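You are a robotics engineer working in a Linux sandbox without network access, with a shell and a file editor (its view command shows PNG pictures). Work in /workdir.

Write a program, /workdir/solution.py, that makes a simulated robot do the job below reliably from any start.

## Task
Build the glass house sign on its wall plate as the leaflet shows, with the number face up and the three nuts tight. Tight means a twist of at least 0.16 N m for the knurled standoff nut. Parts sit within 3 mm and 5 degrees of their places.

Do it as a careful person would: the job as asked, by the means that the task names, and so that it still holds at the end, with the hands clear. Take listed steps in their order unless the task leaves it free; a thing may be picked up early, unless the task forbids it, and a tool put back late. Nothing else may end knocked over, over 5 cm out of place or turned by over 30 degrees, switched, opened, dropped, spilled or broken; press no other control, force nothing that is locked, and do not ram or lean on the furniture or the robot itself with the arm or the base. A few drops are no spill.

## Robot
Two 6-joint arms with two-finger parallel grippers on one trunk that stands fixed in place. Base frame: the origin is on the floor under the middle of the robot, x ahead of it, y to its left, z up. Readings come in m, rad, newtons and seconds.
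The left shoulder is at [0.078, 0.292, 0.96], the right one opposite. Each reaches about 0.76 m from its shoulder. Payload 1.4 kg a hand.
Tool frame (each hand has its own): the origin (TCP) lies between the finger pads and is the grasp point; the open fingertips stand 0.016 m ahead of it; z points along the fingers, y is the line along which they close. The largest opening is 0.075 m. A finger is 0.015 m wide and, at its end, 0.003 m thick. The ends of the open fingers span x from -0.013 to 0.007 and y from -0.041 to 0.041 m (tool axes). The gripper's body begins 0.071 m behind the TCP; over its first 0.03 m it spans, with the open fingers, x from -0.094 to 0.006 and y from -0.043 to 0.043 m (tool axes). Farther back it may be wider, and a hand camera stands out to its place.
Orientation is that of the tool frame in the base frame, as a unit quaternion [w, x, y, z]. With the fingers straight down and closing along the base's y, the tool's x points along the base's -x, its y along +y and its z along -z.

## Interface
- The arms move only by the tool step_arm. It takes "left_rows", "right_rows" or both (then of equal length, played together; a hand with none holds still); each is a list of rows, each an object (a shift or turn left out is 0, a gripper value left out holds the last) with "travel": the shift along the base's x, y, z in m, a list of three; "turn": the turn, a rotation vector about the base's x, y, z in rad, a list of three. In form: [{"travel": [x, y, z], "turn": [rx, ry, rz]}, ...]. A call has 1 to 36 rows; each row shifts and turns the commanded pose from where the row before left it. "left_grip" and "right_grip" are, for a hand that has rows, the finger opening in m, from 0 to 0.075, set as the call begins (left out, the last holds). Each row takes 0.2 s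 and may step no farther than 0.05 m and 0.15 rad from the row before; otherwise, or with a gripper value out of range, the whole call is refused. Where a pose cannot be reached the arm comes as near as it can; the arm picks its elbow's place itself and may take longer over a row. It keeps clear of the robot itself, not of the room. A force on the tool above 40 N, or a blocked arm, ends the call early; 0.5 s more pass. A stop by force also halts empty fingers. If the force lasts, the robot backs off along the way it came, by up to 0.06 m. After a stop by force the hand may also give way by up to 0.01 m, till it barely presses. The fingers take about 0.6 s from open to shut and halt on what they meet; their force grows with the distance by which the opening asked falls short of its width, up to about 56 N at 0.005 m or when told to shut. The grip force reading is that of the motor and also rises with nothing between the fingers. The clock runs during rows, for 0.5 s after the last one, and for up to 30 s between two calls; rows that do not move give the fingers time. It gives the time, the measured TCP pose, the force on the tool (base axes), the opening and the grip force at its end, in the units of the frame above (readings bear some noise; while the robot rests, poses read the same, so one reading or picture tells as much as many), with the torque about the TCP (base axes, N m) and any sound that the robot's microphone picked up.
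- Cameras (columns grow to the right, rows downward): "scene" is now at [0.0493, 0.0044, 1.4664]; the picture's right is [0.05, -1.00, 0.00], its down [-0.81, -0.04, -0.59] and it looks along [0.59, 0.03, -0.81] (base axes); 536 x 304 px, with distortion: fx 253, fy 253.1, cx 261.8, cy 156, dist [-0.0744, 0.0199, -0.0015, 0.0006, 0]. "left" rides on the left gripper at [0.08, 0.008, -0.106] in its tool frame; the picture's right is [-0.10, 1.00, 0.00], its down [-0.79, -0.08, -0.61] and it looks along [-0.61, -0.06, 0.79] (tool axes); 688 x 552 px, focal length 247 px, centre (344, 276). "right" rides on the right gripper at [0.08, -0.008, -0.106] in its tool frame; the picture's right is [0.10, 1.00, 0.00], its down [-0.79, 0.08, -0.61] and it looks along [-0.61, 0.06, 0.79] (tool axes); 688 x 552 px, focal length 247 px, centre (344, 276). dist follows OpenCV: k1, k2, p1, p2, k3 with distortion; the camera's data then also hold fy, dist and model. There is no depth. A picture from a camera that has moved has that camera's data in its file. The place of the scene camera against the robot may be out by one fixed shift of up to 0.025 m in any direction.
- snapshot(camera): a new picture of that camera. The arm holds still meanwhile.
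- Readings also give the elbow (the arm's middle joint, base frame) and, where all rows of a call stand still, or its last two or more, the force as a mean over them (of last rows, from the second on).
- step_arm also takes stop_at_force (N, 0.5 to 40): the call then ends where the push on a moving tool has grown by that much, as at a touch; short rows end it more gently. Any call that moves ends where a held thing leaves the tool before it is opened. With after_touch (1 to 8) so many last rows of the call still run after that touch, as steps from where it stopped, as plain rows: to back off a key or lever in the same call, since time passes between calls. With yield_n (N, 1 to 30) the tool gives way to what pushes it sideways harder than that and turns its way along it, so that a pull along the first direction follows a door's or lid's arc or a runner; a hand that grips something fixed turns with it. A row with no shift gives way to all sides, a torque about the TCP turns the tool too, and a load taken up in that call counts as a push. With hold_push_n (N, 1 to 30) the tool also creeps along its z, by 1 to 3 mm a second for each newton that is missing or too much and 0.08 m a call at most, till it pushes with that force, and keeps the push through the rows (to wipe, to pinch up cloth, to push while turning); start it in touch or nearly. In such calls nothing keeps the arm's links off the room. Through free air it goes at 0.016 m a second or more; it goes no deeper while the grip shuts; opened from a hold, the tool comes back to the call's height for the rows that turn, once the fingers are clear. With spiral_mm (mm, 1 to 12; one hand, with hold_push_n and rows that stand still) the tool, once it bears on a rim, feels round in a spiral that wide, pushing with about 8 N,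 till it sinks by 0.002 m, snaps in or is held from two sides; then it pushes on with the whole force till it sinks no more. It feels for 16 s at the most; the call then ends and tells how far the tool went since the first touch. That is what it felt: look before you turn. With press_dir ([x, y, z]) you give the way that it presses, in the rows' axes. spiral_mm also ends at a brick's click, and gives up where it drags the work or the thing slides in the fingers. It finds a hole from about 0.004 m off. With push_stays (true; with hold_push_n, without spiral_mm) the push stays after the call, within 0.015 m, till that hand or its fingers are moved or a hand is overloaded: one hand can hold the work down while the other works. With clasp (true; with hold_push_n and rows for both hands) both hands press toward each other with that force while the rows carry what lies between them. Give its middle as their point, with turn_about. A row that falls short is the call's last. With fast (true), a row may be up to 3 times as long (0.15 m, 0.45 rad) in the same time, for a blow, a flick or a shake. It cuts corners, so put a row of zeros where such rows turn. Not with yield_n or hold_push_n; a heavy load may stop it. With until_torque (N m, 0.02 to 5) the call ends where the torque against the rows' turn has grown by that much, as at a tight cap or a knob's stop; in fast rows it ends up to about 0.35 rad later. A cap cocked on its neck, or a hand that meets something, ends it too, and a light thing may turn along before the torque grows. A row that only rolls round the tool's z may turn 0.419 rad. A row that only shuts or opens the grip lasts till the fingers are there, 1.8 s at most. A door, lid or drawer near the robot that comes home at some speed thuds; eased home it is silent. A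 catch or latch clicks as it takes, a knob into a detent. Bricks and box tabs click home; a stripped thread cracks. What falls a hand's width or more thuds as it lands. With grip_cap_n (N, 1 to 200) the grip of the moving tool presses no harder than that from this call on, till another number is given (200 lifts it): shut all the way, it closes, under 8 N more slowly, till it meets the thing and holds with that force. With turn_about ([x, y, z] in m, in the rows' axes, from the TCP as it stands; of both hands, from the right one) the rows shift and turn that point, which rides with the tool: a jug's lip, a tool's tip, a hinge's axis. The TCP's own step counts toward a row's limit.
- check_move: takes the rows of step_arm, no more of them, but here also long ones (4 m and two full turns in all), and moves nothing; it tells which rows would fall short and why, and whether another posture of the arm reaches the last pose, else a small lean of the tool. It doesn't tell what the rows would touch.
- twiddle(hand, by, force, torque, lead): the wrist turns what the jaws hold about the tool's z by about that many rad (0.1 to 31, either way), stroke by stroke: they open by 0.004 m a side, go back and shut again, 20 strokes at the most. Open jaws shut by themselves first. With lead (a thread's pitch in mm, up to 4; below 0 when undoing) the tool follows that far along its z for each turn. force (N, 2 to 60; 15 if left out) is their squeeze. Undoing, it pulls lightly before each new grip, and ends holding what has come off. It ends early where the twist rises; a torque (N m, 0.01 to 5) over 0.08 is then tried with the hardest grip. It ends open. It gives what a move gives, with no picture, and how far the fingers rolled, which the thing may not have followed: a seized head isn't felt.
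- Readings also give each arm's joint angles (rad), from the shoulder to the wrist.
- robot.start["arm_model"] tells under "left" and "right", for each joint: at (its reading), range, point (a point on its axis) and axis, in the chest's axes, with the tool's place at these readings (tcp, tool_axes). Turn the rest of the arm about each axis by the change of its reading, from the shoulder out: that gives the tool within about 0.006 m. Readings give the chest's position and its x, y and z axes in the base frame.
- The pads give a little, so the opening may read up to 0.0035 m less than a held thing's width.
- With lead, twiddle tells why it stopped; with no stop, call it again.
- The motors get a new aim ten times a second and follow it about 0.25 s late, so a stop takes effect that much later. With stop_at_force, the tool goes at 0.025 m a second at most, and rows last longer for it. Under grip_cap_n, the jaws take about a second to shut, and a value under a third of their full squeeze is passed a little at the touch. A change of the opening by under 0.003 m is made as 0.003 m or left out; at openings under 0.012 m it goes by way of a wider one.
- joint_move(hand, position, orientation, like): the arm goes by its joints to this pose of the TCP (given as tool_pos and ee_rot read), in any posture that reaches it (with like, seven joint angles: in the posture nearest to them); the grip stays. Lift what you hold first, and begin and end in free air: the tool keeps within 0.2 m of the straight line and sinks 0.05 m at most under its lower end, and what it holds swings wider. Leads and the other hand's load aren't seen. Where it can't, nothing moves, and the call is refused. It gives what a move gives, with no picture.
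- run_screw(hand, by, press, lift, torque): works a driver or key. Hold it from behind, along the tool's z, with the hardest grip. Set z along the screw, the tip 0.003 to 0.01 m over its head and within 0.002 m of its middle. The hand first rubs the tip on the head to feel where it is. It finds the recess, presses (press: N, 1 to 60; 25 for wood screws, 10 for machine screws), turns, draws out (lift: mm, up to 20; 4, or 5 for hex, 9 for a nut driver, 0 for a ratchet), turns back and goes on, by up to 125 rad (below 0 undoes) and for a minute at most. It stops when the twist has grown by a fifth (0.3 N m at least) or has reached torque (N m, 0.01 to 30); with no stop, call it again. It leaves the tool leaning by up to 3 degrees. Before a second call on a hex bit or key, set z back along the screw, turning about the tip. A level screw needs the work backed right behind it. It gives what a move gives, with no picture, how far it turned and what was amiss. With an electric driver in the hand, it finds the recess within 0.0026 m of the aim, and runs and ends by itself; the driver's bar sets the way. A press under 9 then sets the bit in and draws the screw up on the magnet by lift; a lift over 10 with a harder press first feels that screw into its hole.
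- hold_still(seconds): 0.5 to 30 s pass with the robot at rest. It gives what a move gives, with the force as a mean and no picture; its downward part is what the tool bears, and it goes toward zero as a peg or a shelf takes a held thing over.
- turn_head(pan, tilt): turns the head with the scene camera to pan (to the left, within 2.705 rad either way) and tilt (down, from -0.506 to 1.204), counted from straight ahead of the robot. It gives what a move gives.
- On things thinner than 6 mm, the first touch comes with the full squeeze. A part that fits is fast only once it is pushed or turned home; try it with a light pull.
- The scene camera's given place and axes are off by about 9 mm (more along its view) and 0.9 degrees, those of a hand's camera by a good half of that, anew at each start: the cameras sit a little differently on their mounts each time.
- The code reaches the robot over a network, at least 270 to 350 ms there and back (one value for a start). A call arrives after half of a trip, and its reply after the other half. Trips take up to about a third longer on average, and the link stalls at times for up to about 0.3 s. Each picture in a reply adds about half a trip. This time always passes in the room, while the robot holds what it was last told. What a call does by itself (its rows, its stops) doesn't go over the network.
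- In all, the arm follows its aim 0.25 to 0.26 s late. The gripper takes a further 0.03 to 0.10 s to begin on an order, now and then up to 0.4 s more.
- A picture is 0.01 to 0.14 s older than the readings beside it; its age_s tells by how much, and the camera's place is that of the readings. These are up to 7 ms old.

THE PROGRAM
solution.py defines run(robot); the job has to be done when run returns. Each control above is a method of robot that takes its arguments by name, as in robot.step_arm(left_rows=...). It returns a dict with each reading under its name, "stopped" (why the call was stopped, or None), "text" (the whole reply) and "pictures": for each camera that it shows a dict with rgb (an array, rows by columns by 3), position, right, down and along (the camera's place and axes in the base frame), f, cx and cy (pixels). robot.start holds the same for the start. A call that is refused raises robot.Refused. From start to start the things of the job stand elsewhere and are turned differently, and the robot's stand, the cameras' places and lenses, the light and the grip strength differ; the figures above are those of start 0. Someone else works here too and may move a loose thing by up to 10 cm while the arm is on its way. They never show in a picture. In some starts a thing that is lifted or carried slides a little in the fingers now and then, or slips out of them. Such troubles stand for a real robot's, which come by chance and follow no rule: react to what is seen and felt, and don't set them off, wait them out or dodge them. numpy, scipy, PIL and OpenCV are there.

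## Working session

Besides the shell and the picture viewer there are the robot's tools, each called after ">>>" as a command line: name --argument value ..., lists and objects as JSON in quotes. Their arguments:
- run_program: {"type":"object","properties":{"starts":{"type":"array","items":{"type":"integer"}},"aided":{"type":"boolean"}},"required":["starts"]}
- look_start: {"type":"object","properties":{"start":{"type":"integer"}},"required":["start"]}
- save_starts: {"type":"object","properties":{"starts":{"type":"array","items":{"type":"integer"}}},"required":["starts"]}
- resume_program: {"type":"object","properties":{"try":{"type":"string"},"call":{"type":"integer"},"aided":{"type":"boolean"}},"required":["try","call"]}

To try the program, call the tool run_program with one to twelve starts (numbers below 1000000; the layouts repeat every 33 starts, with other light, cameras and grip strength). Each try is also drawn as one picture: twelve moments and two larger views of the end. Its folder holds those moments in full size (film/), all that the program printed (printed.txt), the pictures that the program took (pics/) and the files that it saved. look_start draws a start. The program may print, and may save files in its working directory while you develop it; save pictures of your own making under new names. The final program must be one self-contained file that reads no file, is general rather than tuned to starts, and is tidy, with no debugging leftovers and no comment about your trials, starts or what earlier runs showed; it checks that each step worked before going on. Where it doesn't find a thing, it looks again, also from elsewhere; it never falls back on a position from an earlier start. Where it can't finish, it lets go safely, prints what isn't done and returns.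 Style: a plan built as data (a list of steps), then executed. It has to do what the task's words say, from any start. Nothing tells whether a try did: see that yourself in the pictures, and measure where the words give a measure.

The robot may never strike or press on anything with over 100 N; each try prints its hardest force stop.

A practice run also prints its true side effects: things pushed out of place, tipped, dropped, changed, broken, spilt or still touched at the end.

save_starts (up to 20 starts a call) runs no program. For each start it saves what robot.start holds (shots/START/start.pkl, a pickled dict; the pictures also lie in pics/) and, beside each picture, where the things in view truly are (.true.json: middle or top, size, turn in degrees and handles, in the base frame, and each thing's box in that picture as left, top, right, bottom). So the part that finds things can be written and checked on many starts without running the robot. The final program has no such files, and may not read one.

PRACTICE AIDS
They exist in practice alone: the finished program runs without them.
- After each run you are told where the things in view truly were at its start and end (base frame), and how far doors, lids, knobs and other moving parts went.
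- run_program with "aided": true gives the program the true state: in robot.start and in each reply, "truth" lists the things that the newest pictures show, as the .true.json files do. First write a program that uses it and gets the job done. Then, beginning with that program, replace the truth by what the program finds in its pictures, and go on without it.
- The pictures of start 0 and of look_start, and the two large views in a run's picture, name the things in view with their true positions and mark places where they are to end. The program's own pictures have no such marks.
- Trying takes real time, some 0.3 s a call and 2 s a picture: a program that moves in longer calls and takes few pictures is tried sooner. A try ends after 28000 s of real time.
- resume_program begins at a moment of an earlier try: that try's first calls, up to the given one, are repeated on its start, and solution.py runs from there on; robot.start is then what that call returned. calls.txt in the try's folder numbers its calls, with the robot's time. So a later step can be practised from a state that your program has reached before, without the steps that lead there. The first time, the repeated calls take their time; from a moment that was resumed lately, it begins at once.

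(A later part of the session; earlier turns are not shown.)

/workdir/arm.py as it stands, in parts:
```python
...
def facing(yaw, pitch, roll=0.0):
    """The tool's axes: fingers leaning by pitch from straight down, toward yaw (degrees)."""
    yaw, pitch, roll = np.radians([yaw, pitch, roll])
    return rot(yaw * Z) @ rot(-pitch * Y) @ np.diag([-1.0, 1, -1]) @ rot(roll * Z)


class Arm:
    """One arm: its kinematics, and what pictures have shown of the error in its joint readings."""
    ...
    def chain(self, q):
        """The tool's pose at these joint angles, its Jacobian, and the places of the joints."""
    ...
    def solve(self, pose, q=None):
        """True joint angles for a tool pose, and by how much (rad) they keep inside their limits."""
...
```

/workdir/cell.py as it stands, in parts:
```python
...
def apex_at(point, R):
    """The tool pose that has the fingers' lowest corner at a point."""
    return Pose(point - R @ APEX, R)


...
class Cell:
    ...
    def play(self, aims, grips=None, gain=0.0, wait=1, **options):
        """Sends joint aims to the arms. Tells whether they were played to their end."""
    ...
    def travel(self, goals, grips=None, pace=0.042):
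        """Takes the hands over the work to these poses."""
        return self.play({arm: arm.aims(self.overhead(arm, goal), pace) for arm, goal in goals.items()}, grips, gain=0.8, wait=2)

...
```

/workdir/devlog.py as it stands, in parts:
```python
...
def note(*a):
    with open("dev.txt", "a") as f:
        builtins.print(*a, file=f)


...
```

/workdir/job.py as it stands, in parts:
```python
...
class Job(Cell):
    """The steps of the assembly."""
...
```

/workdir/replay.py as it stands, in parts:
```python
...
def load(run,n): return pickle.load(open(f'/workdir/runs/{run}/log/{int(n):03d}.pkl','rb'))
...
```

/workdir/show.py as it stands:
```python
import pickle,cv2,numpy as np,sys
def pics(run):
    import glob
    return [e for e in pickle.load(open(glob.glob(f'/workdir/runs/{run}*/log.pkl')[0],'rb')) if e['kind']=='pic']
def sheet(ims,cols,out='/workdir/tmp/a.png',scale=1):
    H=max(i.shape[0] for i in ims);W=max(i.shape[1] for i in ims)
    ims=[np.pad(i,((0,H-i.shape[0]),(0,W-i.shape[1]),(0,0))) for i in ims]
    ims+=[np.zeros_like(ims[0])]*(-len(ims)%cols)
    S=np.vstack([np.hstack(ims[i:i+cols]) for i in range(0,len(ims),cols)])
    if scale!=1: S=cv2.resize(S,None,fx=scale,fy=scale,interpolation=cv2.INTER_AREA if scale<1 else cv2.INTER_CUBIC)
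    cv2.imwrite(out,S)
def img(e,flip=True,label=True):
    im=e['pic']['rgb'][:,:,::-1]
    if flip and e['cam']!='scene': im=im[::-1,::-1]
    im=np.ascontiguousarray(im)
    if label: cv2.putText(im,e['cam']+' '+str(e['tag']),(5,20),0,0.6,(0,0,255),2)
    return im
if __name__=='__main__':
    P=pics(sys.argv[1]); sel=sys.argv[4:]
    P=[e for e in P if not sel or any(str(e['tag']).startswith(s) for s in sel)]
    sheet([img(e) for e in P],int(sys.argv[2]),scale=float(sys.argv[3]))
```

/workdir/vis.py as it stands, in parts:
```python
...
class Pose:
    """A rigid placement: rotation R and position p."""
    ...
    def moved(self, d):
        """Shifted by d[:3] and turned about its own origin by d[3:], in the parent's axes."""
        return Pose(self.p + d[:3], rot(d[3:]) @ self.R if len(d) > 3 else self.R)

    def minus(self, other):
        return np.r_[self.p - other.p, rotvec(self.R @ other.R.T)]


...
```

```bash
cd /workdir && ls runs/008_start0 runs/010_start0; cat runs/008_start0/solution.py | head -60; echo ------; cat runs/010_start0/solution.py | head -60; cat s2.py s3.py; head -c 1500 runs/011_start1/calls.txt
```

```text
runs/008_start0:
calls.txt
film
film.png
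log.pkl
pics
printed.txt
solution.py

runs/010_start0:
calls.txt
dev.txt
film
film.png
log.pkl
pics
printed.txt
solution.py
import os
os.environ['OMP_NUM_THREADS']=os.environ['OPENBLAS_NUM_THREADS']='1'
import sys; sys.path.insert(0,'/workdir')
from cell import *
def run(robot):
    c=Cell(robot)
    try: work(c)
    finally: c.save(); print('real',time.time()-c.t0)
def radial(a,p):
    d=p-a.pivots[0]; return np.degrees(np.arctan2(d[1],d[0]))
APEX=np.array([0.006,0,0.016])
def at(p,R): return Pose(p-R@APEX,R)
def truth(c,name,p):
    T=[t for t in c.truth or [] if name in t['name']]
    if not T: return None
    t=min(T,key=lambda t:np.linalg.norm(t['centre']-p)); return {k:t[k] for k in t if k in('centre','yaw','tilt')}
def work(c):
    C=np.array([t for t in c.robot.start['truth'] if 'green' in t['name']][0]['centre'])-[0.02,0.235,0.0625]
    C[2]=0.76
    c.lay_out(Pose(C)); L,R=c.arms
    c.move({a:[Pose([a.tool.pose.p[0]-0.02,a.tool.pose.p[1],1.0],facing(0,15))] for a in c.arms})
    c.calibrate()
    c.move({a:[at(C+[-0.16,0.16*a.sign,0.17],facing(-15*a.sign,45))] for a in c.arms},{L:OPEN,R:OPEN})
    c.look([L,R],coarse=33,tag='first')
    c.look([L,R],c.parts+[c.plate],tag='all')
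    nut=[p for p in c.parts if p.name=='nut'][0]
    pitch=50
    stud=c.plate.world()(STUDS[2]+STUD_TOP*Z)
    Ro=facing(-60,50); back=np.array([-0.5,0.866,0])
    p=nut.world().p; Rg=facing(10,pitch)
    c.move({R:[at(p+[-0.01,0,0.05],Rg)],L:[Pose(stud+0.09*back+0.04*Z,Ro)]},{R:0.04})
    c.look([R],[nut],coarse=9,tag='hover')
    p=nut.world().p
    c.settle(R,at(p+[0,0,0.022],Rg),pace=0.02)
    c.look([R],[nut],tag='near'); p=nut.world().p
    c.settle(R,at(p+[0,0,0.006],Rg),pace=0.01)
    c.look([R],[nut],tag='at'); print(truth(c,'nut',p), nut.world().p)
    c.grip(R,0,wait=5,grip_cap_n=15); print('grip',R.opening,c.reply['right_gripper_force'])
    nut.pose=R.tool.pose.inv()@nut.world(); nut.pose.p[1]=0; nut.parent=R.tool; c.doubt[nut]=spread([1,0.4,1],[0.5,2,0.5])
    c.look([R],[nut],tag='shut'); print(truth(c,'nut',p))
    c.move({R:[at(p+[0,0,0.03],Rg),at(p+[-0.01,0.02,0.17],Rg)]})
    def hold(p,yaw):
        T=Pose(R=facing(yaw,pitch)); n=(T@nut.pose); w=np.cross(n.R[:,2],Z); T=Pose(R=rot(w)@T.R)
        return Pose(p-(T@nut.pose).p,T.R)
    yaw=radial(R,stud)
    c.move({R:[hold(stud+0.02*Z,yaw)]})
    c.look([R,L],coarse=9,tag='over'); c.look([R,L],[nut,c.plate],tag='over')
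    def report():
        s=c.plate.world()(STUDS[2]+STUD_TOP*Z); n=nut.world()
        print('  nut-stud',fmt(n.p-s),'tilt',np.round(np.degrees(n.R[:2,2]),1),truth(c,'nut',s),'F',R.force,c.reply['right_wrist_torque'],R.opening); return s
    for dz in (0.005,0.003,0.002,0,-0.002,-0.004,-0.006):
        s=report()
        c.settle(R,hold(s+dz*Z,yaw),pace=0.005,tries=3 if dz>0.001 else 1,free=dz>0.001)
        c.look([R,L],[nut,c.plate],tag='dz%d'%(dz*1000))
    s=report()
    # swing
    def swing(T,ang,dz=0,**k):
        n=int(abs(ang)/7)+1
        return c.move({R:[Pose(s+dz*Z*(i+1)/n,rot(Z*np.radians(ang)*(i+1)/n))@Pose(-s)@T for i in range(n)]},free=False,**k)
    swing(R.tool.pose,-30,-0.001); c.look([R,L],[nut,c.plate],tag='swung'); report()
------
import os
os.environ['OMP_NUM_THREADS']=os.environ['OPENBLAS_NUM_THREADS']='1'
import sys; sys.path.insert(0,'/workdir')
from cell import *
def run(robot):
    c=Cell(robot)
    try: work(c)
    finally: c.save(); print('real',time.time()-c.t0)
def radial(a,p):
    d=p-a.pivots[0]; return np.degrees(np.arctan2(d[1],d[0]))
APEX=np.array([0.006,0,0.016])
def at(p,R): return Pose(p-R@APEX,R)
def truth(c,name,p):
    T=[t for t in c.truth or [] if name in t['name']]
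    if not T: return None
    t=min(T,key=lambda t:np.linalg.norm(t['centre']-p)); return {k:t[k] for k in t if k in('centre','yaw','tilt')}
def work(c):
    C=np.array([t for t in c.robot.start['truth'] if 'green' in t['name']][0]['centre'])-[0.02,0.235,0.0625]
    C[2]=0.76
    c.lay_out(Pose(C)); L,R=c.arms
    c.move({a:[Pose([a.tool.pose.p[0]-0.02,a.tool.pose.p[1],1.0],facing(0,15))] for a in c.arms})
    c.calibrate()
    c.move({a:[at(C+[-0.16,0.16*a.sign,0.17],facing(-15*a.sign,45))] for a in c.arms},{L:OPEN,R:OPEN})
    c.look([L,R],coarse=33,tag='first')
    c.look([L,R],c.parts+[c.plate],tag='all')
    c.move({a:[at(C+[-0.07,0.08*a.sign,0.16],facing(-25*a.sign,50))] for a in c.arms})
    c.look([L,R],coarse=9,tag='b')
    q0={a:a.aim.copy() for a in c.arms}
    S=np.array([1,1,-1,1,1,1.])
    def go(l,r,**k): c.play({L:[q0[L]+np.radians(x)*S for x in np.atleast_1d(l)],R:[q0[R]+np.radians(x)*S for x in np.atleast_1d(r)]},**k)
    seq=list(range(1,9))+list(range(7,-9,-1))+list(range(-7,1))
    for n,i in enumerate(seq):
        go(0.1*i,0.2*i)
        if n%4==3: c.look([R],tag='s%d'%i)
    for i in (2,-1,3,0,1,-2,0):
        d=np.array([1,-0.85,0.7,-0.55,0.4,-0.3,0.2,-0.1,0])
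        go(0.3*i+d*0.8,0.3*i+d*1.3)
        c.look([R],tag='d%d'%i)
    for i in (2,-1,3,0,1,-2,0):
        go(np.r_[[0.3*i-1.5]*2,0.3*i+np.linspace(-1.2,0,6)],np.r_[[0.3*i-1.5]*2,0.3*i+np.linspace(-0.75,0,2),[0.3*i]*4])
from replay import *
np.set_printoptions(linewidth=220,suppress=True,precision=2,formatter={'float':lambda v:'%6.2f'%v})
run=sys.argv[1]; L=[e for e in load(run) if e['kind']=='move']; d=pickle.load(open(f'shots/{int(run.split("start")[1])%33}/start.pkl','rb'))
a=Arm(d,'right'); last=None
for i,e in enumerate(L[:int(sys.argv[3])]):
    a.read(e['r']); aim=e['aim']['right']
    if last is not None and i>=int(sys.argv[2]): print(i,'daim',np.degrees(aim-last[1]),'dq',np.degrees(a.q-last[0]),'lag',np.degrees(a.q-aim),e['r']['time'])
    last=(a.q.copy(),aim)
from replay import *
np.set_printoptions(linewidth=220,suppress=True,precision=2,formatter={'float':lambda v:'%5.2f'%v})
run=sys.argv[1]; log=load(run); d=pickle.load(open(f'shots/{int(run.split("start")[1])%33}/start.pkl','rb'))
A=[Arm(d,'left'),Arm(d,'right')]; n=0; S=np.array([1,1,-1,1,1,1.]); o0=None
for e in log:
    if e['kind']=='move':
        n+=1
        for a in A: a.read(e['r'])
        if n==7: q0=[e['aim'][a.side] for a in A]
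        if n>=7:
            out=[]
            for a,q in zip(A,q0):
                T=a.chain(a.q)[0]; D=T.minus(a.chain(e['aim'][a.side])[0]); Rz=rot(-a.q[0]*Z)
                out.append('%5.2f %s %s'%(np.degrees(e['aim'][a.side]-q)[0],Rz@D[:3]*1e3,np.degrees(Rz@D[3:])))
            print(n,*out)
for a in A: print(rot(-a.q[0]*Z)@a.chain(a.q)[1][:3]*np.radians(1)*1e3)
1 3.9 s step_arm
2 5.4 s step_arm
3 5.8 s snapshot
4 6.3 s snapshot
5 8.2 s step_arm
6 8.5 s snapshot
7 9.1 s snapshot
8 10.9 s step_arm
9 11.3 s snapshot
10 11.8 s snapshot
11 14.8 s step_arm
12 15.1 s snapshot
13 15.7 s snapshot
14 19.6 s step_arm
15 19.9 s snapshot
16 22.6 s step_arm
17 24.5 s step_arm
18 26.3 s step_arm
19 26.7 s snapshot
20 30.5 s step_arm
21 35.0 s step_arm
22 35.3 s snapshot
23 35.8 s snapshot
24 38.2 s step_arm
25 40.1 s step_arm
26 42.0 s step_arm
27 43.8 s step_arm
28 44.2 s snapshot
29 44.8 s snapshot
30 47.0 s step_arm
31 47.4 s snapshot
32 48.0 s snapshot
33 51.2 s step_arm
34 51.5 s snapshot
35 52.1 s snapshot
36 54.1 s step_arm
37 55.8 s step_arm
38 56.1 s snapshot
39 56.6 s snapshot
40 61.4 s step_arm
41 61.8 s snapshot
42 64.4 s step_arm
43 66.3 s step_arm
44 68.2 s step_arm
45 68.5 s snapshot
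46 70.6 s step_arm
47 72.6 s step_arm
48 74.5 s step_arm
49 74.9 s snapshot
50 78.8 s step_arm
51 83.2 s step_arm
52 83.6 s snapshot
53 84.1 s snapshot
54 86.5 s step_arm
55 88.4 s step_arm
56 90.3 s step_arm
57 92.2 s step_arm
58 92.5 s snapshot
59 93.1 s snapshot
60 95.3 s step_arm
61 97.3 s step_arm
62 99.2 s step_arm
63 101.1 s step_arm
64 101.5 s snapshot
65 102.0 s snapshot
66 104.2 s step_arm
67 104.6 s snapshot
68 105.1 s snapshot
69 108.6 s step_arm
70 108.9 s snapshot
71 109.5 s snapshot
72 111.1 s step_arm
73 112.8 s step_arm
74 113.2 s snapshot
75 113.7 s snapshot
76 118.3 s step_arm
77 118.7 s snapshot
78 121.3 s step_arm
79 123.2 s step_ar
```

```bash
cd /workdir && cat > x2.py <<'EOF'
import os
os.environ['OMP_NUM_THREADS']=os.environ['OPENBLAS_NUM_THREADS']='1'
import sys; sys.path.insert(0,'/workdir')
from job import *
import traceback
def run(robot):
    c=Job(Spy(robot)); L,R=c.arms; LOG=[]
    c.board.pose=Pose([0.55,0,0.76])
    def go(tag,aims,**k):
        c.play(aims,**k); LOG.append(dict(tag=tag,aim=[a.aim.copy() for a in c.arms],q=[a.q.copy() for a in c.arms],r=STATE['reply'],path=[aims.get(a) for a in c.arms]))
    try:
        c.travel({a:apex_at(np.array([0.56,0.12*a.sign,0.98]),facing(-25*a.sign,50)) for a in c.arms})
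        q0={a:a.aim.copy() for a in c.arms}; T0={a:a.chain(q0[a])[0] for a in c.arms}
        def ik(a,d):
            q=q0[a].copy()
            for _ in range(4):
                T,J,_=a.chain(q); q=q+np.linalg.solve(J,T0[a].moved(d).minus(T))
            return q
        # stairs
        for i in list(range(0,-26,-1))+list(range(-24,1)):
            go('stair',{L:[ik(L,np.array([0,0,0.0005*i,0,0,0]))],R:[q0[R]+np.radians(0.07*i)*np.array([1,0,0,0,0,0])]},wait=0)
        rng=np.random.default_rng(0)
        W=np.array([1,1,-1,1,1,1.])
        for name,prof in (('slow',np.linspace(1,0,9)),('mid',np.linspace(1,0,4)),('fast',[1,0.3,0]),('ease',[1,0.55,0.25,0.1,0.03,0]),('jump',[1,0.8,0.6,0.4,0.4,0.4,0])):
            for k in range(10):
                aims={}
                for a in c.arms:
                    end=ik(a,np.r_[rng.uniform(-0.004,0.004,3),rng.uniform(-0.01,0.01,3)])
                    back=W*np.radians([0.9,1.2,1.0,1.0,1.0,1.0])
                    aims[a]=[end-back]+[end-f*back for f in prof]
                go(name,aims,wait=1)
                if k<2: go('rest',{a:[a.aim] for a in c.arms},wait=4)
    except Exception: note(traceback.format_exc())
    pickle.dump((LOG,robot.start['arm_model']),open('x2.pkl','wb'))
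EOF
cp x2.py solution.py
```

```text
(no output)
```

>>> run_program --starts '[0,1]'

```text
start 0: the program ran to its end; ended at 194 s after 112 calls; force stops 0; side effects: none; picture: runs/012_start0/film.png
truly, at the start (base frame, m): green drilled disc middle [0.62, 0.235, 0.822], turned -90.0 degrees; clear number disc middle [0.62, -0.235, 0.822], turned -90.0 degrees; long standoff barrel middle [0.47, 0.206, 0.774], turned 0.0 degrees; short standoff barrel middle [0.47, 0.05, 0.768], turned 0.0 degrees; white nylon bush middle [0.47, -0.05, 0.772], turned 0.0 degrees; long standoff barrel middle [0.47, 0.258, 0.774], turned 0.0 degrees; short standoff barrel middle [0.47, 0.102, 0.768], turned 0.0 degrees; white nylon bush middle [0.47, -0.102, 0.772], turned 0.0 degrees; long standoff barrel middle [0.47, 0.31, 0.774], turned 0.0 degrees; short standoff barrel middle [0.47, 0.154, 0.768], turned 0.0 degrees; white nylon bush middle [0.47, -0.154, 0.772], turned 0.0 degrees; knurled standoff nut middle [0.47, -0.206, 0.767], turned 0.0 degrees; knurled standoff nut middle [0.47, -0.258, 0.767], turned 0.0 degrees; knurled standoff nut middle [0.47, -0.31, 0.767], turned 0.0 degrees; steel wall plate middle [0.612, 0.0, 0.847], turned -90.0 degrees; sign work board middle [0.58, 0.0, 0.78], turned -90.0 degrees
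truly, at the end (base frame, m): green drilled disc middle [0.62, 0.235, 0.822], turned -90.0 degrees; clear number disc middle [0.62, -0.235, 0.822], turned -90.0 degrees; long standoff barrel middle [0.47, 0.206, 0.774], turned 0.0 degrees; short standoff barrel middle [0.47, 0.05, 0.768], turned 0.0 degrees; white nylon bush middle [0.47, -0.05, 0.772], turned 0.0 degrees; long standoff barrel middle [0.47, 0.258, 0.774], turned 0.0 degrees; short standoff barrel middle [0.47, 0.102, 0.768], turned 0.0 degrees; white nylon bush middle [0.47, -0.102, 0.772], turned 0.0 degrees; long standoff barrel middle [0.47, 0.31, 0.774], turned 0.0 degrees; short standoff barrel middle [0.47, 0.154, 0.768], turned 0.0 degrees; white nylon bush middle [0.47, -0.154, 0.772], turned 0.0 degrees; knurled standoff nut middle [0.47, -0.206, 0.767], turned 0.0 degrees; knurled standoff nut middle [0.47, -0.258, 0.767], turned 0.0 degrees; knurled standoff nut middle [0.47, -0.31, 0.767], turned 0.0 degrees; steel wall plate middle [0.612, 0.0, 0.847], turned -90.0 degrees; sign work board middle [0.58, 0.0, 0.78], turned -90.0 degrees

start 1: the program ran to its end; ended at 199 s after 112 calls; force stops 0; side effects: none; picture: runs/012_start1/film.png
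truly, at the start (base frame, m): green drilled disc middle [0.52, 0.235, 0.822], turned -90.0 degrees; clear number disc middle [0.52, -0.235, 0.822], turned -90.0 degrees; long standoff barrel middle [0.37, 0.206, 0.774], turned 0.0 degrees; short standoff barrel middle [0.37, 0.05, 0.768], turned 0.0 degrees; white nylon bush middle [0.37, -0.05, 0.772], turned 0.0 degrees; long standoff barrel middle [0.37, 0.258, 0.774], turned 0.0 degrees; short standoff barrel middle [0.37, 0.102, 0.768], turned 0.0 degrees; white nylon bush middle [0.37, -0.102, 0.772], turned 0.0 degrees; long standoff barrel middle [0.37, 0.31, 0.774], turned 0.0 degrees; short standoff barrel middle [0.37, 0.154, 0.768], turned 0.0 degrees; white nylon bush middle [0.37, -0.154, 0.772], turned 0.0 degrees; knurled standoff nut middle [0.37, -0.206, 0.767], turned 0.0 degrees; knurled standoff nut middle [0.37, -0.258, 0.767], turned 0.0 degrees; knurled standoff nut middle [0.37, -0.31, 0.767], turned 0.0 degrees; steel wall plate middle [0.512, 0.0, 0.847], turned -90.0 degrees; sign work board middle [0.48, 0.0, 0.78], turned -90.0 degrees
truly, at the end (base frame, m): green drilled disc middle [0.52, 0.235, 0.822], turned -90.0 degrees; clear number disc middle [0.52, -0.235, 0.822], turned -90.0 degrees; long standoff barrel middle [0.37, 0.206, 0.774], turned 0.0 degrees; short standoff barrel middle [0.37, 0.05, 0.768], turned 0.0 degrees; white nylon bush middle [0.37, -0.05, 0.772], turned 0.0 degrees; long standoff barrel middle [0.37, 0.258, 0.774], turned 0.0 degrees; short standoff barrel middle [0.37, 0.102, 0.768], turned 0.0 degrees; white nylon bush middle [0.37, -0.102, 0.772], turned 0.0 degrees; long standoff barrel middle [0.37, 0.31, 0.774], turned 0.0 degrees; short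 standoff barrel middle [0.37, 0.154, 0.768], turned 0.0 degrees; white nylon bush middle [0.37, -0.154, 0.772], turned 0.0 degrees; knurled standoff nut middle [0.37, -0.206, 0.767], turned 0.0 degrees; knurled standoff nut middle [0.37, -0.258, 0.767], turned 0.0 degrees; knurled standoff nut middle [0.37, -0.31, 0.767], turned 0.0 degrees; steel wall plate middle [0.512, 0.0, 0.847], turned -90.0 degrees; sign work board middle [0.48, 0.0, 0.78], turned -90.0 degrees
```

```bash
cd /workdir && export OMP_NUM_THREADS=1; cat > s4.py <<'EOF'
from arm import *
import pickle,sys
np.set_printoptions(linewidth=220,suppress=True,precision=2,formatter={'float':lambda v:'%5.2f'%v})
run=sys.argv[1]; LOG,model=pickle.load(open(f'runs/{run}/x2.pkl','rb')); d=pickle.load(open(f'shots/{int(run.split("start")[1])%33}/start.pkl','rb'))
A=[Arm(d,'left'),Arm(d,'right')]
if sys.argv[2]=='stair':
  for i,e in enumerate(LOG):
    if e['tag']=='stair':
        o=[]
        for k,a in enumerate(A):
            o.append(f"{np.degrees(e['q'][k]-LOG[0]['q'][k])}")
        print(i,np.degrees(e['aim'][0]-LOG[0]['aim'][0])[1:4],*o,'%.2f'%np.degrees(e['aim'][1]-LOG[0]['aim'][1])[0])
else:
  for tag in ('slow','mid','fast','ease','jump'):
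    for k,a in enumerate(A):
        E=[e for e in LOG if e['tag']==tag]
        lag=np.array([e['q'][k]-e['aim'][k] for e in E]); D=np.array([a.chain(e['q'][k])[0].minus(a.chain(e['aim'][k])[0]) for e in E])
        print(tag,a.side[0],'lag',np.degrees(lag.mean(0)),'sd',np.degrees(lag.std(0)),'xyz',D[:,:3].mean(0)*1e3,'sd',D[:,:3].std(0)*1e3)
  print([ (np.round(np.abs(np.degrees(e['q'][0]-p['q'][0])).max(),2)) for p,e in zip(LOG,LOG[1:]) if e['tag']=='rest'])
EOF
python s4.py 012_start1 stair; python s4.py 012_start0 x;python s4.py 012_start1 x
```

```text
0 [ 0.00  0.00  0.00] [ 0.00  0.00  0.00  0.00  0.00  0.00] [ 0.00  0.00  0.00  0.00  0.00  0.00] 0.00
1 [ 0.01  0.10 -0.11] [ 0.00  0.00  0.00  0.00  0.00  0.00] [-0.02  0.30 -0.06 -0.13  0.01 -0.12] -0.07
2 [ 0.02  0.20 -0.22] [ 0.02  0.16  0.04 -0.22  0.01 -0.00] [-0.03  0.27 -0.07 -0.13  0.01 -0.12] -0.14
3 [ 0.04  0.29 -0.33] [-0.06  0.16  0.04 -0.21  0.02 -0.06] [-0.03  0.27 -0.06 -0.23  0.01 -0.12] -0.21
4 [ 0.05  0.39 -0.44] [-0.02  0.31  0.03 -0.25  0.01 -0.00] [-0.17  0.26 -0.04 -0.37 -0.10 -0.12] -0.28
5 [ 0.06  0.49 -0.55] [-0.00  0.30  0.05 -0.41  0.00 -0.00] [-0.17  0.25  0.18 -0.43  0.02 -0.12] -0.35
6 [ 0.07  0.58 -0.66] [-0.04  0.44  0.03 -0.51  0.01 -0.06] [-0.27  0.29  0.15 -0.48 -0.10 -0.23] -0.42
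7 [ 0.09  0.68 -0.77] [ 0.01  0.38  0.33 -0.76 -0.00 -0.06] [-0.24  0.28  0.19 -0.56  0.00 -0.11] -0.49
8 [ 0.10  0.78 -0.88] [-0.03  0.38  0.30 -0.72  0.01 -0.06] [-0.31  0.29  0.18 -0.57 -0.11 -0.23] -0.56
9 [ 0.11  0.87 -0.98] [-0.02  0.39  0.33 -0.76  0.01 -0.06] [-0.33  0.35  0.20 -0.53  0.24 -0.00] -0.63
10 [ 0.13  0.97 -1.09] [-0.03  0.44  0.44 -0.90  0.01 -0.06] [-0.46  0.36  0.19 -0.54  0.13 -0.00] -0.70
11 [ 0.14  1.06 -1.20] [-0.05  0.43  0.50 -0.89  0.02 -0.06] [-0.52  0.36  0.11 -0.57  0.11 -0.11] -0.77
12 [ 0.15  1.16 -1.31] [ 0.01  0.42  0.64 -1.09 -0.00 -0.06] [-0.68  0.39  0.13 -0.56  0.02 -0.12] -0.84
13 [ 0.17  1.25 -1.42] [ 0.07  0.43  0.87 -1.32 -0.00  0.00] [-0.75  0.40  0.10 -0.59  0.02 -0.12] -0.91
14 [ 0.18  1.35 -1.53] [ 0.06  0.44  0.88 -1.31 -0.00 -0.06] [-0.74  0.36  0.10 -0.57  0.13 -0.12] -0.98
15 [ 0.20  1.44 -1.64] [ 0.06  0.45  0.88 -1.32 -0.00 -0.06] [-0.85  0.40  0.08 -0.60  0.02 -0.12] -1.05
16 [ 0.21  1.54 -1.75] [-0.01  0.44  1.10 -1.55  0.01 -0.06] [-0.96  0.43  0.12 -0.54  0.01 -0.12] -1.12
17 [ 0.23  1.63 -1.86] [ 0.03  0.44  1.29 -1.66  0.01 -0.06] [-0.97  0.40  0.14 -0.55  0.02 -0.12] -1.19
18 [ 0.24  1.72 -1.96] [ 0.03  0.44  1.29 -1.66  0.01 -0.06] [-1.20  0.44  0.10 -0.55 -0.12 -0.23] -1.26
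19 [ 0.26  1.82 -2.07] [ 0.04  0.44  1.45 -1.90  0.00 -0.06] [-1.19  0.45  0.10 -0.56 -0.12 -0.23] -1.33
20 [ 0.27  1.91 -2.18] [ 0.04  0.45  1.45 -1.90  0.00 -0.06] [-1.22  0.45  0.10 -0.56 -0.11 -0.23] -1.40
21 [ 0.29  2.00 -2.29] [-0.00  0.40  1.87 -2.16 -0.00 -0.06] [-1.23  0.44  0.10 -0.55 -0.11 -0.23] -1.47
22 [ 0.30  2.09 -2.40] [-0.02  0.52  1.87 -2.29  0.01 -0.06] [-1.26  0.45  0.10 -0.56  0.13 -0.12] -1.54
23 [ 0.32  2.19 -2.51] [ 0.05  0.64  1.82 -2.34  0.00 -0.06] [-1.33  0.44  0.52 -0.83  0.11 -0.11] -1.61
24 [ 0.34  2.28 -2.61] [ 0.05  0.65  1.93 -2.52  0.00 -0.06] [-1.32  0.45  0.52 -0.83  0.11 -0.11] -1.68
25 [ 0.35  2.37 -2.72] [-0.02  0.60  2.12 -2.60  0.01 -0.06] [-1.50  0.45  0.50 -0.85  0.12 -0.12] -1.75
26 [ 0.34  2.28 -2.61] [ 0.02  0.61  2.12 -2.61  0.01 -0.06] [-1.50  0.45  0.50 -0.85  0.12 -0.12] -1.68
27 [ 0.32  2.19 -2.51] [-0.10  0.63  2.09 -2.59 -0.08 -0.06] [-1.42  0.42  0.52 -0.86  0.11 -0.11] -1.61
28 [ 0.30  2.09 -2.40] [-0.00  0.59  2.08 -2.51  0.00 -0.06] [-1.43  0.47  0.50 -0.86  0.11 -0.11] -1.54
29 [ 0.29  2.00 -2.29] [ 0.00  0.64  1.97 -2.48 -0.00 -0.06] [-1.50  0.49  0.42 -0.72  0.00 -0.23] -1.47
30 [ 0.27  1.91 -2.18] [ 0.00  0.67  1.76 -2.36  0.00 -0.06] [-1.35  0.49  0.30 -0.73  0.12 -0.12] -1.40
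31 [ 0.26  1.82 -2.07] [ 0.00  0.66  1.76 -2.36  0.00 -0.06] [-1.35  0.48  0.30 -0.72  0.12 -0.12] -1.33
32 [ 0.24  1.72 -1.96] [-0.10  0.65  1.47 -2.16 -0.08 -0.07] [-1.24  0.42  0.28 -0.66  0.12 -0.12] -1.26
33 [ 0.23  1.63 -1.86] [-0.01  0.68  1.48 -2.16  0.01 -0.06] [-1.09  0.49  0.18 -0.67  0.23 -0.11] -1.19
34 [ 0.21  1.54 -1.75] [ 0.01  0.62  1.45 -1.96  0.01 -0.06] [-1.29  0.49  0.19 -0.66 -0.18 -0.40] -1.12
35 [ 0.20  1.44 -1.64] [ 0.02  0.62  1.40 -1.83  0.01 -0.06] [-1.19  0.46  0.18 -0.67 -0.12 -0.34] -1.05
36 [ 0.18  1.35 -1.53] [-0.08  0.63  1.31 -1.81 -0.09 -0.06] [-1.11  0.45  0.19 -0.65 -0.11 -0.34] -0.98
37 [ 0.17  1.25 -1.42] [-0.02  0.63  1.29 -1.72  0.01 -0.06] [-1.00  0.46  0.17 -0.67 -0.13 -0.34] -0.91
38 [ 0.15  1.16 -1.31] [-0.02  0.63  1.29 -1.72  0.01 -0.06] [-1.00  0.46  0.17 -0.67 -0.13 -0.34] -0.84
39 [ 0.14  1.06 -1.20] [-0.02  0.62  1.29 -1.71  0.01 -0.06] [-0.93  0.47  0.15 -0.64 -0.11 -0.34] -0.77
40 [ 0.13  0.97 -1.09] [-0.12  0.62  0.87 -1.39 -0.11 -0.06] [-0.92  0.45  0.16 -0.67 -0.11 -0.34] -0.70
41 [ 0.11  0.87 -0.98] [-0.02  0.64  0.76 -1.17  0.01 -0.06] [-0.70  0.45  0.14 -0.64  0.00 -0.23] -0.63
42 [ 0.10  0.78 -0.88] [-0.02  0.67  0.75 -1.18  0.01 -0.06] [-0.70  0.45  0.14 -0.64  0.00 -0.23] -0.56
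43 [ 0.09  0.68 -0.77] [ 0.02  0.61  0.72 -1.02  0.01 -0.06] [-0.50  0.49  0.14 -0.66  0.11 -0.11] -0.49
44 [ 0.07  0.58 -0.66] [ 0.00  0.65  0.72 -1.04  0.00 -0.06] [-0.47  0.49  0.14 -0.66  0.10 -0.11] -0.42
45 [ 0.06  0.49 -0.55] [ 0.03  0.65  0.62 -0.79  0.01 -0.06] [-0.36  0.45  0.21 -0.69  0.13 -0.12] -0.35
46 [ 0.05  0.39 -0.44] [ 0.04  0.62  0.47 -0.70  0.00 -0.06] [-0.39  0.49  0.22 -0.70 -0.18 -0.40] -0.28
47 [ 0.04  0.29 -0.33] [-0.09  0.66  0.37 -0.70 -0.09 -0.06] [-0.28  0.51  0.16 -0.75 -0.10 -0.35] -0.21
48 [ 0.02  0.20 -0.22] [-0.01  0.64  0.13 -0.48  0.00 -0.06] [-0.22  0.53  0.16 -0.76 -0.12 -0.40] -0.14
49 [ 0.01  0.10 -0.11] [ 0.01  0.64  0.13 -0.37 -0.00 -0.06] [-0.22  0.52  0.16 -0.76 -0.12 -0.40] -0.07
50 [ 0.00  0.00  0.00] [ 0.01  0.64  0.13 -0.37 -0.00 -0.06] [-0.13  0.50  0.10 -0.69 -0.11 -0.35] 0.00
slow l lag [-0.04 -0.11 -0.07  0.01 -0.28 -0.35] sd [ 0.08  0.23  0.30  0.26  0.16  0.08] xyz [ 0.10 -0.22  1.53] sd [ 0.50  0.87  0.92]
slow r lag [-0.06 -0.02 -0.15 -0.03 -0.29 -0.15] sd [ 0.09  0.16  0.23  0.17  0.15  0.11] xyz [ 0.53  0.34  1.40] sd [ 0.60  0.87  0.39]
mid l lag [ 0.10 -0.11 -0.02 -0.09 -0.24 -0.13] sd [ 0.07  0.14  0.25  0.20  0.15  0.09] xyz [-0.24 -1.55  1.38] sd [ 0.47  0.44  0.83]
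mid r lag [ 0.02  0.25 -0.44  0.06 -0.35 -0.22] sd [ 0.06  0.16  0.20  0.19  0.10  0.17] xyz [ 1.11  1.46  0.81] sd [ 0.38  0.53  0.68]
fast l lag [ 0.09 -0.02 -0.11 -0.16 -0.26 -0.13] sd [ 0.09  0.16  0.15  0.15  0.18  0.08] xyz [ 0.39 -1.67  1.43] sd [ 0.47  0.60  1.08]
fast r lag [-0.03  0.27 -0.55  0.07 -0.37 -0.31] sd [ 0.08  0.18  0.27  0.24  0.16  0.13] xyz [ 1.62  1.13  1.36] sd [ 0.73  0.41  0.62]
ease l lag [ 0.09 -0.02 -0.22 -0.01 -0.19 -0.12] sd [ 0.10  0.13  0.22  0.19  0.14  0.13] xyz [ 0.33 -1.48  1.80] sd [ 0.71  0.61  0.58]
ease r lag [-0.06  0.31 -0.67  0.22 -0.36 -0.27] sd [ 0.07  0.09  0.14  0.14  0.18  0.05] xyz [ 1.73  0.86  1.55] sd [ 0.49  0.55  0.28]
jump l lag [ 0.12 -0.25  0.22 -0.20 -0.13 -0.04] sd [ 0.12  0.13  0.19  0.19  0.16  0.15] xyz [-0.78 -1.26  1.17] sd [ 0.46  0.69  0.33]
jump r lag [-0.11  0.03 -0.18  0.00 -0.37 -0.09] sd [ 0.08  0.15  0.20  0.19  0.12  0.11] xyz [ 0.62  0.24  1.09] sd [ 0.38  0.50  0.66]
[np.float64(0.05), np.float64(0.01), np.float64(0.1), np.float64(0.02), np.float64(0.01), np.float64(0.01), np.float64(0.06), np.float64(0.03), np.float64(0.01), np.float64(0.03)]
slow l lag [ 0.03 -0.14  0.07 -0.23 -0.15 -0.31] sd [ 0.10  0.23  0.28  0.20  0.17  0.07] xyz [ 0.26 -0.57  1.41] sd [ 0.63  1.01  0.92]
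slow r lag [-0.08 -0.12 -0.06  0.05 -0.39 -0.13] sd [ 0.12  0.24  0.31  0.21  0.18  0.15] xyz [-0.13  0.25  1.45] sd [ 0.98  1.15  0.47]
mid l lag [ 0.13  0.05  0.01 -0.26 -0.15 -0.19] sd [ 0.07  0.11  0.20  0.14  0.10  0.11] xyz [ 0.33 -1.69  0.24] sd [ 0.55  0.66  0.50]
mid r lag [-0.04  0.13 -0.32  0.09 -0.37 -0.12] sd [ 0.05  0.12  0.22  0.19  0.11  0.11] xyz [ 0.73  0.84  0.92] sd [ 0.54  0.46  1.13]
fast l lag [ 0.02 -0.05  0.21 -0.38 -0.23 -0.27] sd [ 0.12  0.16  0.26  0.22  0.18  0.13] xyz [ 0.21 -0.77  0.02] sd [ 0.65  0.85  1.08]
fast r lag [-0.12  0.18 -0.55  0.20 -0.43 -0.20] sd [ 0.10  0.13  0.21  0.22  0.12  0.11] xyz [ 1.41  0.44  1.81] sd [ 0.70  0.64  0.81]
ease l lag [-0.03 -0.15  0.25 -0.30 -0.24 -0.27] sd [ 0.06  0.17  0.21  0.22  0.07  0.12] xyz [-0.10 -0.20  0.37] sd [ 0.27  0.50  1.23]
ease r lag [-0.16 -0.02 -0.28  0.09 -0.45 -0.20] sd [ 0.12  0.16  0.19  0.14  0.20  0.09] xyz [ 0.78 -0.06  2.00] sd [ 0.59  0.56  0.96]
jump l lag [-0.08 -0.36  0.48 -0.35 -0.27 -0.31] sd [ 0.09  0.12  0.24  0.28  0.14  0.11] xyz [-0.71  0.45  0.80] sd [ 0.28  0.67  0.66]
jump r lag [-0.09 -0.03 -0.25  0.25 -0.31 -0.07] sd [ 0.09  0.11  0.26  0.16  0.08  0.15] xyz [ 0.08  0.02  1.45] sd [ 0.59  0.89  0.81]
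[np.float64(0.05), np.float64(0.04), np.float64(0.05), np.float64(0.02), np.float64(0.12), np.float64(0.0), np.float64(0.1), np.float64(0.0), np.float64(0.0), np.float64(0.11)]
```

```bash
cd /workdir && export OMP_NUM_THREADS=1; cat > s5.py <<'EOF'
from arm import *
import pickle,sys
np.set_printoptions(linewidth=220,suppress=True,precision=2,formatter={'float':lambda v:'%5.1f'%v})
d=pickle.load(open(f'shots/0/start.pkl','rb'))
LOGS=[pickle.load(open(f'runs/012_start{s}/x2.pkl','rb'))[0] for s in (0,1)]
A=[Arm(d,'left'),Arm(d,'right')]
for i in range(51):
    o=[]
    for LOG in LOGS:
      e=LOG[i]
      for k,a in enumerate(A):
        D=a.chain(e['q'][k])[0].minus(a.chain(e['aim'][k])[0]); Rz=rot(-e['q'][k][0]*Z)
        o.append(f"{Rz@D[:3]*1e3}")
    print(i,*o)
for a,q in zip(A,LOGS[0][0]['q']): print(rot(-q[0]*Z)@a.chain(q)[1][:3]*np.radians(1)*1e3, np.degrees(q))
print(LOGS[0][5]['r']['text'])
EOF
python s5.py
```

```text
0 [ -1.6   0.9   2.6] [ -1.8  -0.7   4.1] [ -1.5   0.6   2.8] [ -2.4  -0.4   4.4]
1 [ -1.5   0.9   3.4] [ -1.6  -0.4   3.1] [ -1.5   0.6   3.3] [ -1.6  -0.1   2.6]
2 [ -1.3   0.6   3.6] [ -1.7  -1.0   2.4] [ -1.0   0.2   2.7] [ -1.6   0.5   2.8]
3 [ -0.9   0.4   3.8] [ -1.6   0.2   2.6] [ -0.6   0.8   3.2] [ -1.3   1.1   3.1]
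4 [ -0.9   0.4   2.8] [ -1.4   0.0   2.3] [ -0.7   0.3   2.5] [ -0.9   0.8   3.4]
5 [ -1.1   0.3   3.5] [ -1.4   0.6   2.5] [ -0.4  -0.1   3.4] [ -1.5   1.1   2.1]
6 [ -0.7  -0.0   3.3] [ -0.4   1.2   1.4] [  0.2  -0.0   3.1] [ -1.3   1.1   2.1]
7 [ -1.2   0.0   2.6] [ -0.4   1.8   1.6] [ -0.3  -0.3   2.7] [ -1.1   1.8   2.1]
8 [ -0.7   0.7   3.1] [ -0.5   1.4   1.7] [ -0.1   0.1   3.3] [ -1.1   2.0   2.1]
9 [ -1.1   0.5   2.5] [ -0.4   1.9   1.7] [ -0.2  -0.0   3.6] [ -1.2   1.6   1.4]
10 [ -1.1   0.5   3.0] [ -0.6   1.5   1.6] [ -0.1  -0.0   3.3] [ -1.2   1.4   1.3]
11 [ -1.0  -0.4   3.7] [ -0.5   1.1   1.7] [ -0.2   0.3   3.4] [ -0.7   1.5   2.0]
12 [ -0.4  -0.3   4.4] [ -0.5   1.5   1.6] [ -0.4  -0.2   3.5] [ -0.8   0.9   1.6]
13 [ -0.4  -0.3   4.9] [  0.3   1.7   2.1] [ -0.9  -0.6   2.9] [ -0.6   0.9   1.8]
14 [ -0.4  -0.2   5.3] [  0.2   2.4   1.9] [ -0.9  -0.5   3.3] [ -0.7   1.3   2.0]
15 [ -0.1  -0.5   4.3] [  0.3   2.7   1.9] [ -0.9  -0.5   3.7] [ -0.5   1.2   1.9]
16 [ -0.0  -0.7   3.9] [  0.0   3.3   1.8] [ -0.4   0.1   3.4] [ -0.8   0.9   1.3]
17 [ -0.3  -0.8   2.9] [  0.1   2.2   1.4] [ -1.0   0.0   2.8] [ -0.9   1.5   1.4]
18 [ -0.2  -0.7   3.3] [  0.1   1.9   1.5] [ -1.0   0.0   3.3] [ -0.7   0.3   1.3]
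19 [ -0.5  -0.8   3.5] [  0.1   1.7   1.6] [ -0.9  -0.2   3.3] [ -0.7   1.0   1.3]
20 [  0.3   0.7   3.3] [  0.1   1.1   1.6] [ -0.9  -0.2   3.7] [ -0.7   1.4   1.3]
21 [ -0.8   0.3   1.6] [  0.2   1.5   1.3] [ -1.3   0.6   2.4] [ -0.8   1.9   1.3]
22 [ -1.0  -0.0   2.2] [  0.2   1.0   1.6] [ -0.8   0.4   2.2] [ -0.7   1.7   1.2]
23 [ -1.2  -0.1   2.1] [ -0.4   2.7   1.8] [ -0.9  -0.3   2.2] [ -1.4   1.8  -0.9]
24 [ -1.1   0.2   2.5] [ -0.4   2.1   1.7] [ -0.8  -0.4   2.2] [ -1.4   2.5  -1.0]
25 [ -0.9   0.1   2.6] [ -0.5   2.2   1.7] [ -0.8   0.4   2.1] [ -1.2   1.4  -0.8]
26 [ -0.9   0.1   2.1] [ -0.4   1.8   1.8] [ -0.9   0.1   1.5] [ -1.2   0.8  -0.8]
27 [ -1.3  -0.6   1.1] [ -0.4   1.1   1.8] [ -0.4   0.7   1.0] [ -1.3   0.9  -0.7]
28 [ -1.2  -0.4   0.7] [ -0.4   0.7   1.8] [ -1.0   0.4   0.7] [ -1.2   0.2  -0.9]
29 [ -1.1  -0.3   0.2] [ -0.1  -0.6   2.2] [ -0.8   0.1   0.5] [ -1.3  -0.9  -0.9]
30 [ -0.9  -0.3  -0.0] [  0.1  -1.1   1.4] [ -0.4  -0.1   0.8] [ -0.8  -0.4  -0.1]
31 [ -0.9  -0.3  -0.5] [  0.2  -0.0   1.6] [ -0.4  -0.1   0.4] [ -0.8  -1.1   0.0]
32 [ -1.2  -1.5  -0.0] [ -0.4  -0.0   1.0] [  0.4   0.1   1.5] [ -1.0  -0.7   0.5]
33 [ -0.6  -0.1  -0.6] [ -0.4  -0.7   0.9] [  0.0  -0.3   0.7] [ -0.6  -0.2   0.6]
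34 [ -0.7  -0.2  -0.2] [ -0.5  -1.9   0.3] [ -0.5  -0.1   0.4] [ -0.6  -1.8   0.6]
35 [ -1.1   0.1  -0.9] [ -0.4  -1.2   0.5] [ -0.8  -0.0  -0.1] [ -0.6  -1.6   0.9]
36 [ -0.2   0.4  -0.6] [ -0.3  -1.6   0.5] [ -0.2   0.3  -0.1] [ -0.6  -1.6   0.9]
37 [ -0.4   0.1  -1.3] [ -0.3  -1.9   0.3] [ -0.5   0.2  -0.7] [ -0.5  -1.1   1.0]
38 [ -0.7   0.1  -1.5] [ -0.2  -2.2   0.3] [ -0.5   0.2  -1.2] [ -0.5  -1.7   1.0]
39 [ -0.6   0.0  -2.0] [ -0.5  -1.7   0.6] [ -0.5   0.2  -1.6] [ -0.5  -1.8   1.0]
40 [ -0.6   0.0  -2.4] [ -0.5  -2.1   0.5] [  0.3   0.4   0.0] [ -0.5  -2.4   1.1]
41 [ -0.2   0.7  -2.4] [ -0.2  -2.0   0.3] [ -0.3   0.0  -0.6] [ -0.5  -1.2   1.2]
42 [ -0.7  -0.0  -2.6] [ -0.3  -1.8   0.5] [ -0.3   0.0  -1.2] [ -0.5  -1.8   1.2]
43 [ -0.4   0.1  -2.3] [ -0.3  -2.4   0.3] [ -0.8  -0.0  -1.4] [ -0.4  -0.9   0.9]
44 [ -0.4   0.1  -2.8] [ -0.3  -1.2   0.3] [ -0.7   0.1  -2.2] [ -0.4  -1.3   0.9]
45 [ -0.4   0.1  -3.2] [ -0.4  -0.9   0.4] [ -1.2   0.1  -2.6] [ -0.6  -1.0   0.8]
46 [ -0.2  -0.6  -1.6] [ -0.5  -2.0   0.7] [ -1.0  -0.1  -2.1] [ -0.6  -1.2   0.5]
47 [ -0.2   0.2  -2.1] [ -0.5  -1.1   0.4] [ -0.1   0.4  -2.2] [ -0.2  -1.0   0.8]
48 [ -0.3   0.0  -2.7] [ -0.4  -0.9   0.4] [ -0.3  -0.1  -1.5] [ -0.2  -1.2   0.7]
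49 [ -0.5  -0.0  -2.7] [ -0.4  -1.5   0.3] [ -0.7  -0.0  -2.2] [ -0.1  -1.8   0.8]
50 [ -0.5  -0.0  -3.1] [ -0.2  -1.1   0.5] [ -0.7  -0.0  -2.7] [ -0.2  -1.6   1.2]
[[ -5.6   0.5  -2.9  -2.6   1.8  -0.5]
 [ -7.2  -0.4   2.2   1.9   2.2  -0.6]
 [  0.0  -8.8  -7.1  -2.7  -0.1   0.0]] [ 18.2  21.3  87.3  21.2  84.8  -4.2]
[[ -0.2   0.7  -3.6  -3.3   0.2  -0.1]
 [  9.1   0.0  -0.0  -0.0  -2.9   0.8]
 [  0.0  -8.8  -7.1  -2.7  -0.1   0.0]] [ 18.7  21.3  87.1  21.5  84.9  -4.3]
time: 9.7
left_tool_pos: [0.5541, 0.1248, 0.9952]
left_ee_rot: [0.416, 0.195, 0.884, -0.092]
left_force: [0.7, -0.6, 1.0]
left_wrist_torque: [0.01, 0.07, 0.05]
left_opening: 0.075
left_gripper_force: 0.0
left_joint angles: [0.318, 0.374, 0.0, 1.531, 0.361, 1.48, -0.073]
left_elbow: [0.1708, 0.2639, 1.206]
right_tool_pos: [0.5528, -0.1225, 0.9967]
right_ee_rot: [0.414, -0.199, 0.884, 0.094]
right_force: [-0.4, -0.2, 0.4]
right_wrist_torque: [-0.05, 0.01, -0.05]
right_opening: 0.075
right_gripper_force: 0.1
right_joint angles: [0.323, 0.375, 0.0, 1.52, 0.374, 1.478, -0.077]
right_elbow: [0.171, -0.263, 1.206]
left joints allow a turn about the tool's z of: [1.92, -2.094]
right joints allow a turn about the tool's z of: [2.094, -1.92]
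chest position: [0.0, 0.0001, 0.9599]
chest axes: [[1.0, 0.0, 0.0], [0.0, 1.0, 0.0], [0.0, 0.0, 1.0]]
head pan, tilt: [0.045, 0.942]
```

```bash
cd /workdir && export OMP_NUM_THREADS=1; awk '/=== 10/,/=== 11/' runs/011_start0/dev.txt | grep -v '!!' | grep 'look\|plan\|opening' | cut -c1-60 | head -20
```

```text
plan bush 0 right 50 31 27 0.1143
look#84 hover | right [2.3 1.5 2.5 ; -0.2 -0.2 0.3] 0.55 | b
look#85 grasp | right [3.8 0.7 -0.8 ; 0.1 -0.2 -0.4] 0.51
look#86 grasp | right [-0.4 -1.2 -0.6 ; -0.0 0.1 0.2] 0.55
look#87 grasp | right [-0.1 -0.2 0.1 ; -0.0 -0.0 -0.2] 0.59
  opening 0.0193 13.8
look#88 over | right [-1.1 1.9 -0.2 ; -0.6 -0.3 1.1] 0.20 | 
look#89 align | right [-0.3 0.2 -0.6 ; -0.1 0.0 0.1] 0.08 | 
look#90 align | right [0.7 -0.5 -0.1 ; 0.2 0.0 -0.2] 0.06 | 
look#91 on | right [-0.1 -0.6 -0.3 ; 0.0 0.1 -0.1] 0.09 | le
look#92 low | right [0.1 0.1 -0.3 ; 0.1 0.0 0.0] 0.11 | left
look#93 done | right [-0.7 0.8 -2.3 ; 0.2 0.3 -0.3] 0.15 | l
```

```bash
cd /workdir && export OMP_NUM_THREADS=1; python replay.py 011_start0 4 5 32 r 0 84 87 88r 88l
```

```text
(no output)
```

View /workdir/tmp/a.png

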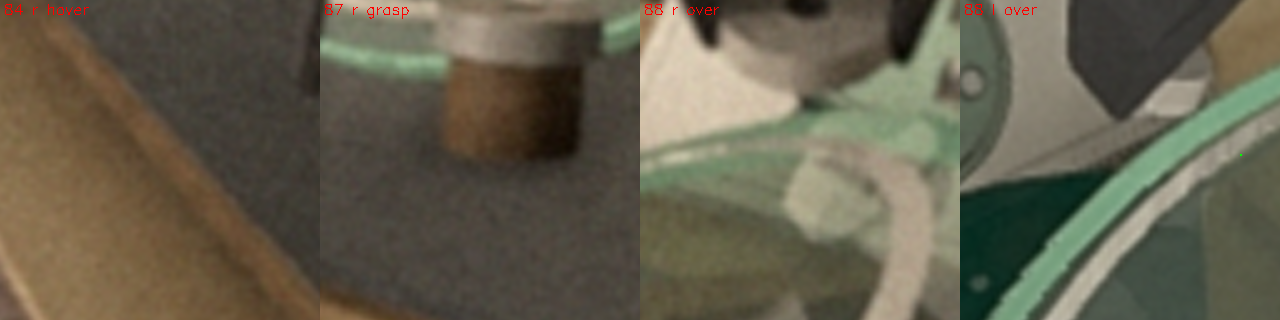

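```bash
cd /workdir && export OMP_NUM_THREADS=1; grep 'look#' runs/011_start1/dev.txt | cut -d'|' -f1 | tr '\n' ' ' | cut -c1-1500; python replay.py 011_start1 2 2 170 p 1 23 25
```

```text
look#1 survey  look#2 hover  look#3 grasp  look#4 over  look#5 align  look#6 on  look#7 low  look#8 done  look#9 hover  look#10 grasp  look#11 grasp  look#12 over  look#13 align  look#14 align  look#15 on  look#16 low  look#17 done  look#18 hover  look#19 grasp  look#20 grasp  look#21 over  look#22 align  look#23 on  look#24 low  look#25 done  look#26 disc hover  look#27 disc near  look#28 disc at  look#29 disc shut  look#30 disc over  look#31 disc align  look#32 disc down  look#33 disc down  look#34 disc down  look#35 disc done  look#36 hover  look#37 grasp  look#38 over  look#39 align  look#40 align  look#41 align  look#42 align  look#43 on  look#44 low  look#45 done  look#46 hover  look#47 grasp  look#48 grasp  look#49 over  look#50 align  look#51 align  look#52 align  look#53 align  look#54 align  look#55 on  look#56 low  look#57 done  look#58 hover  look#59 grasp  look#60 grasp  look#61 grasp  look#62 over  look#63 align  look#64 on  look#65 low  look#66 done  look#67 disc hover  look#68 disc near  look#69 disc at  look#70 disc shut  look#71 disc over  look#72 disc align  look#73 disc down  look#74 disc down  look#75 disc down  look#76 disc done  
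```

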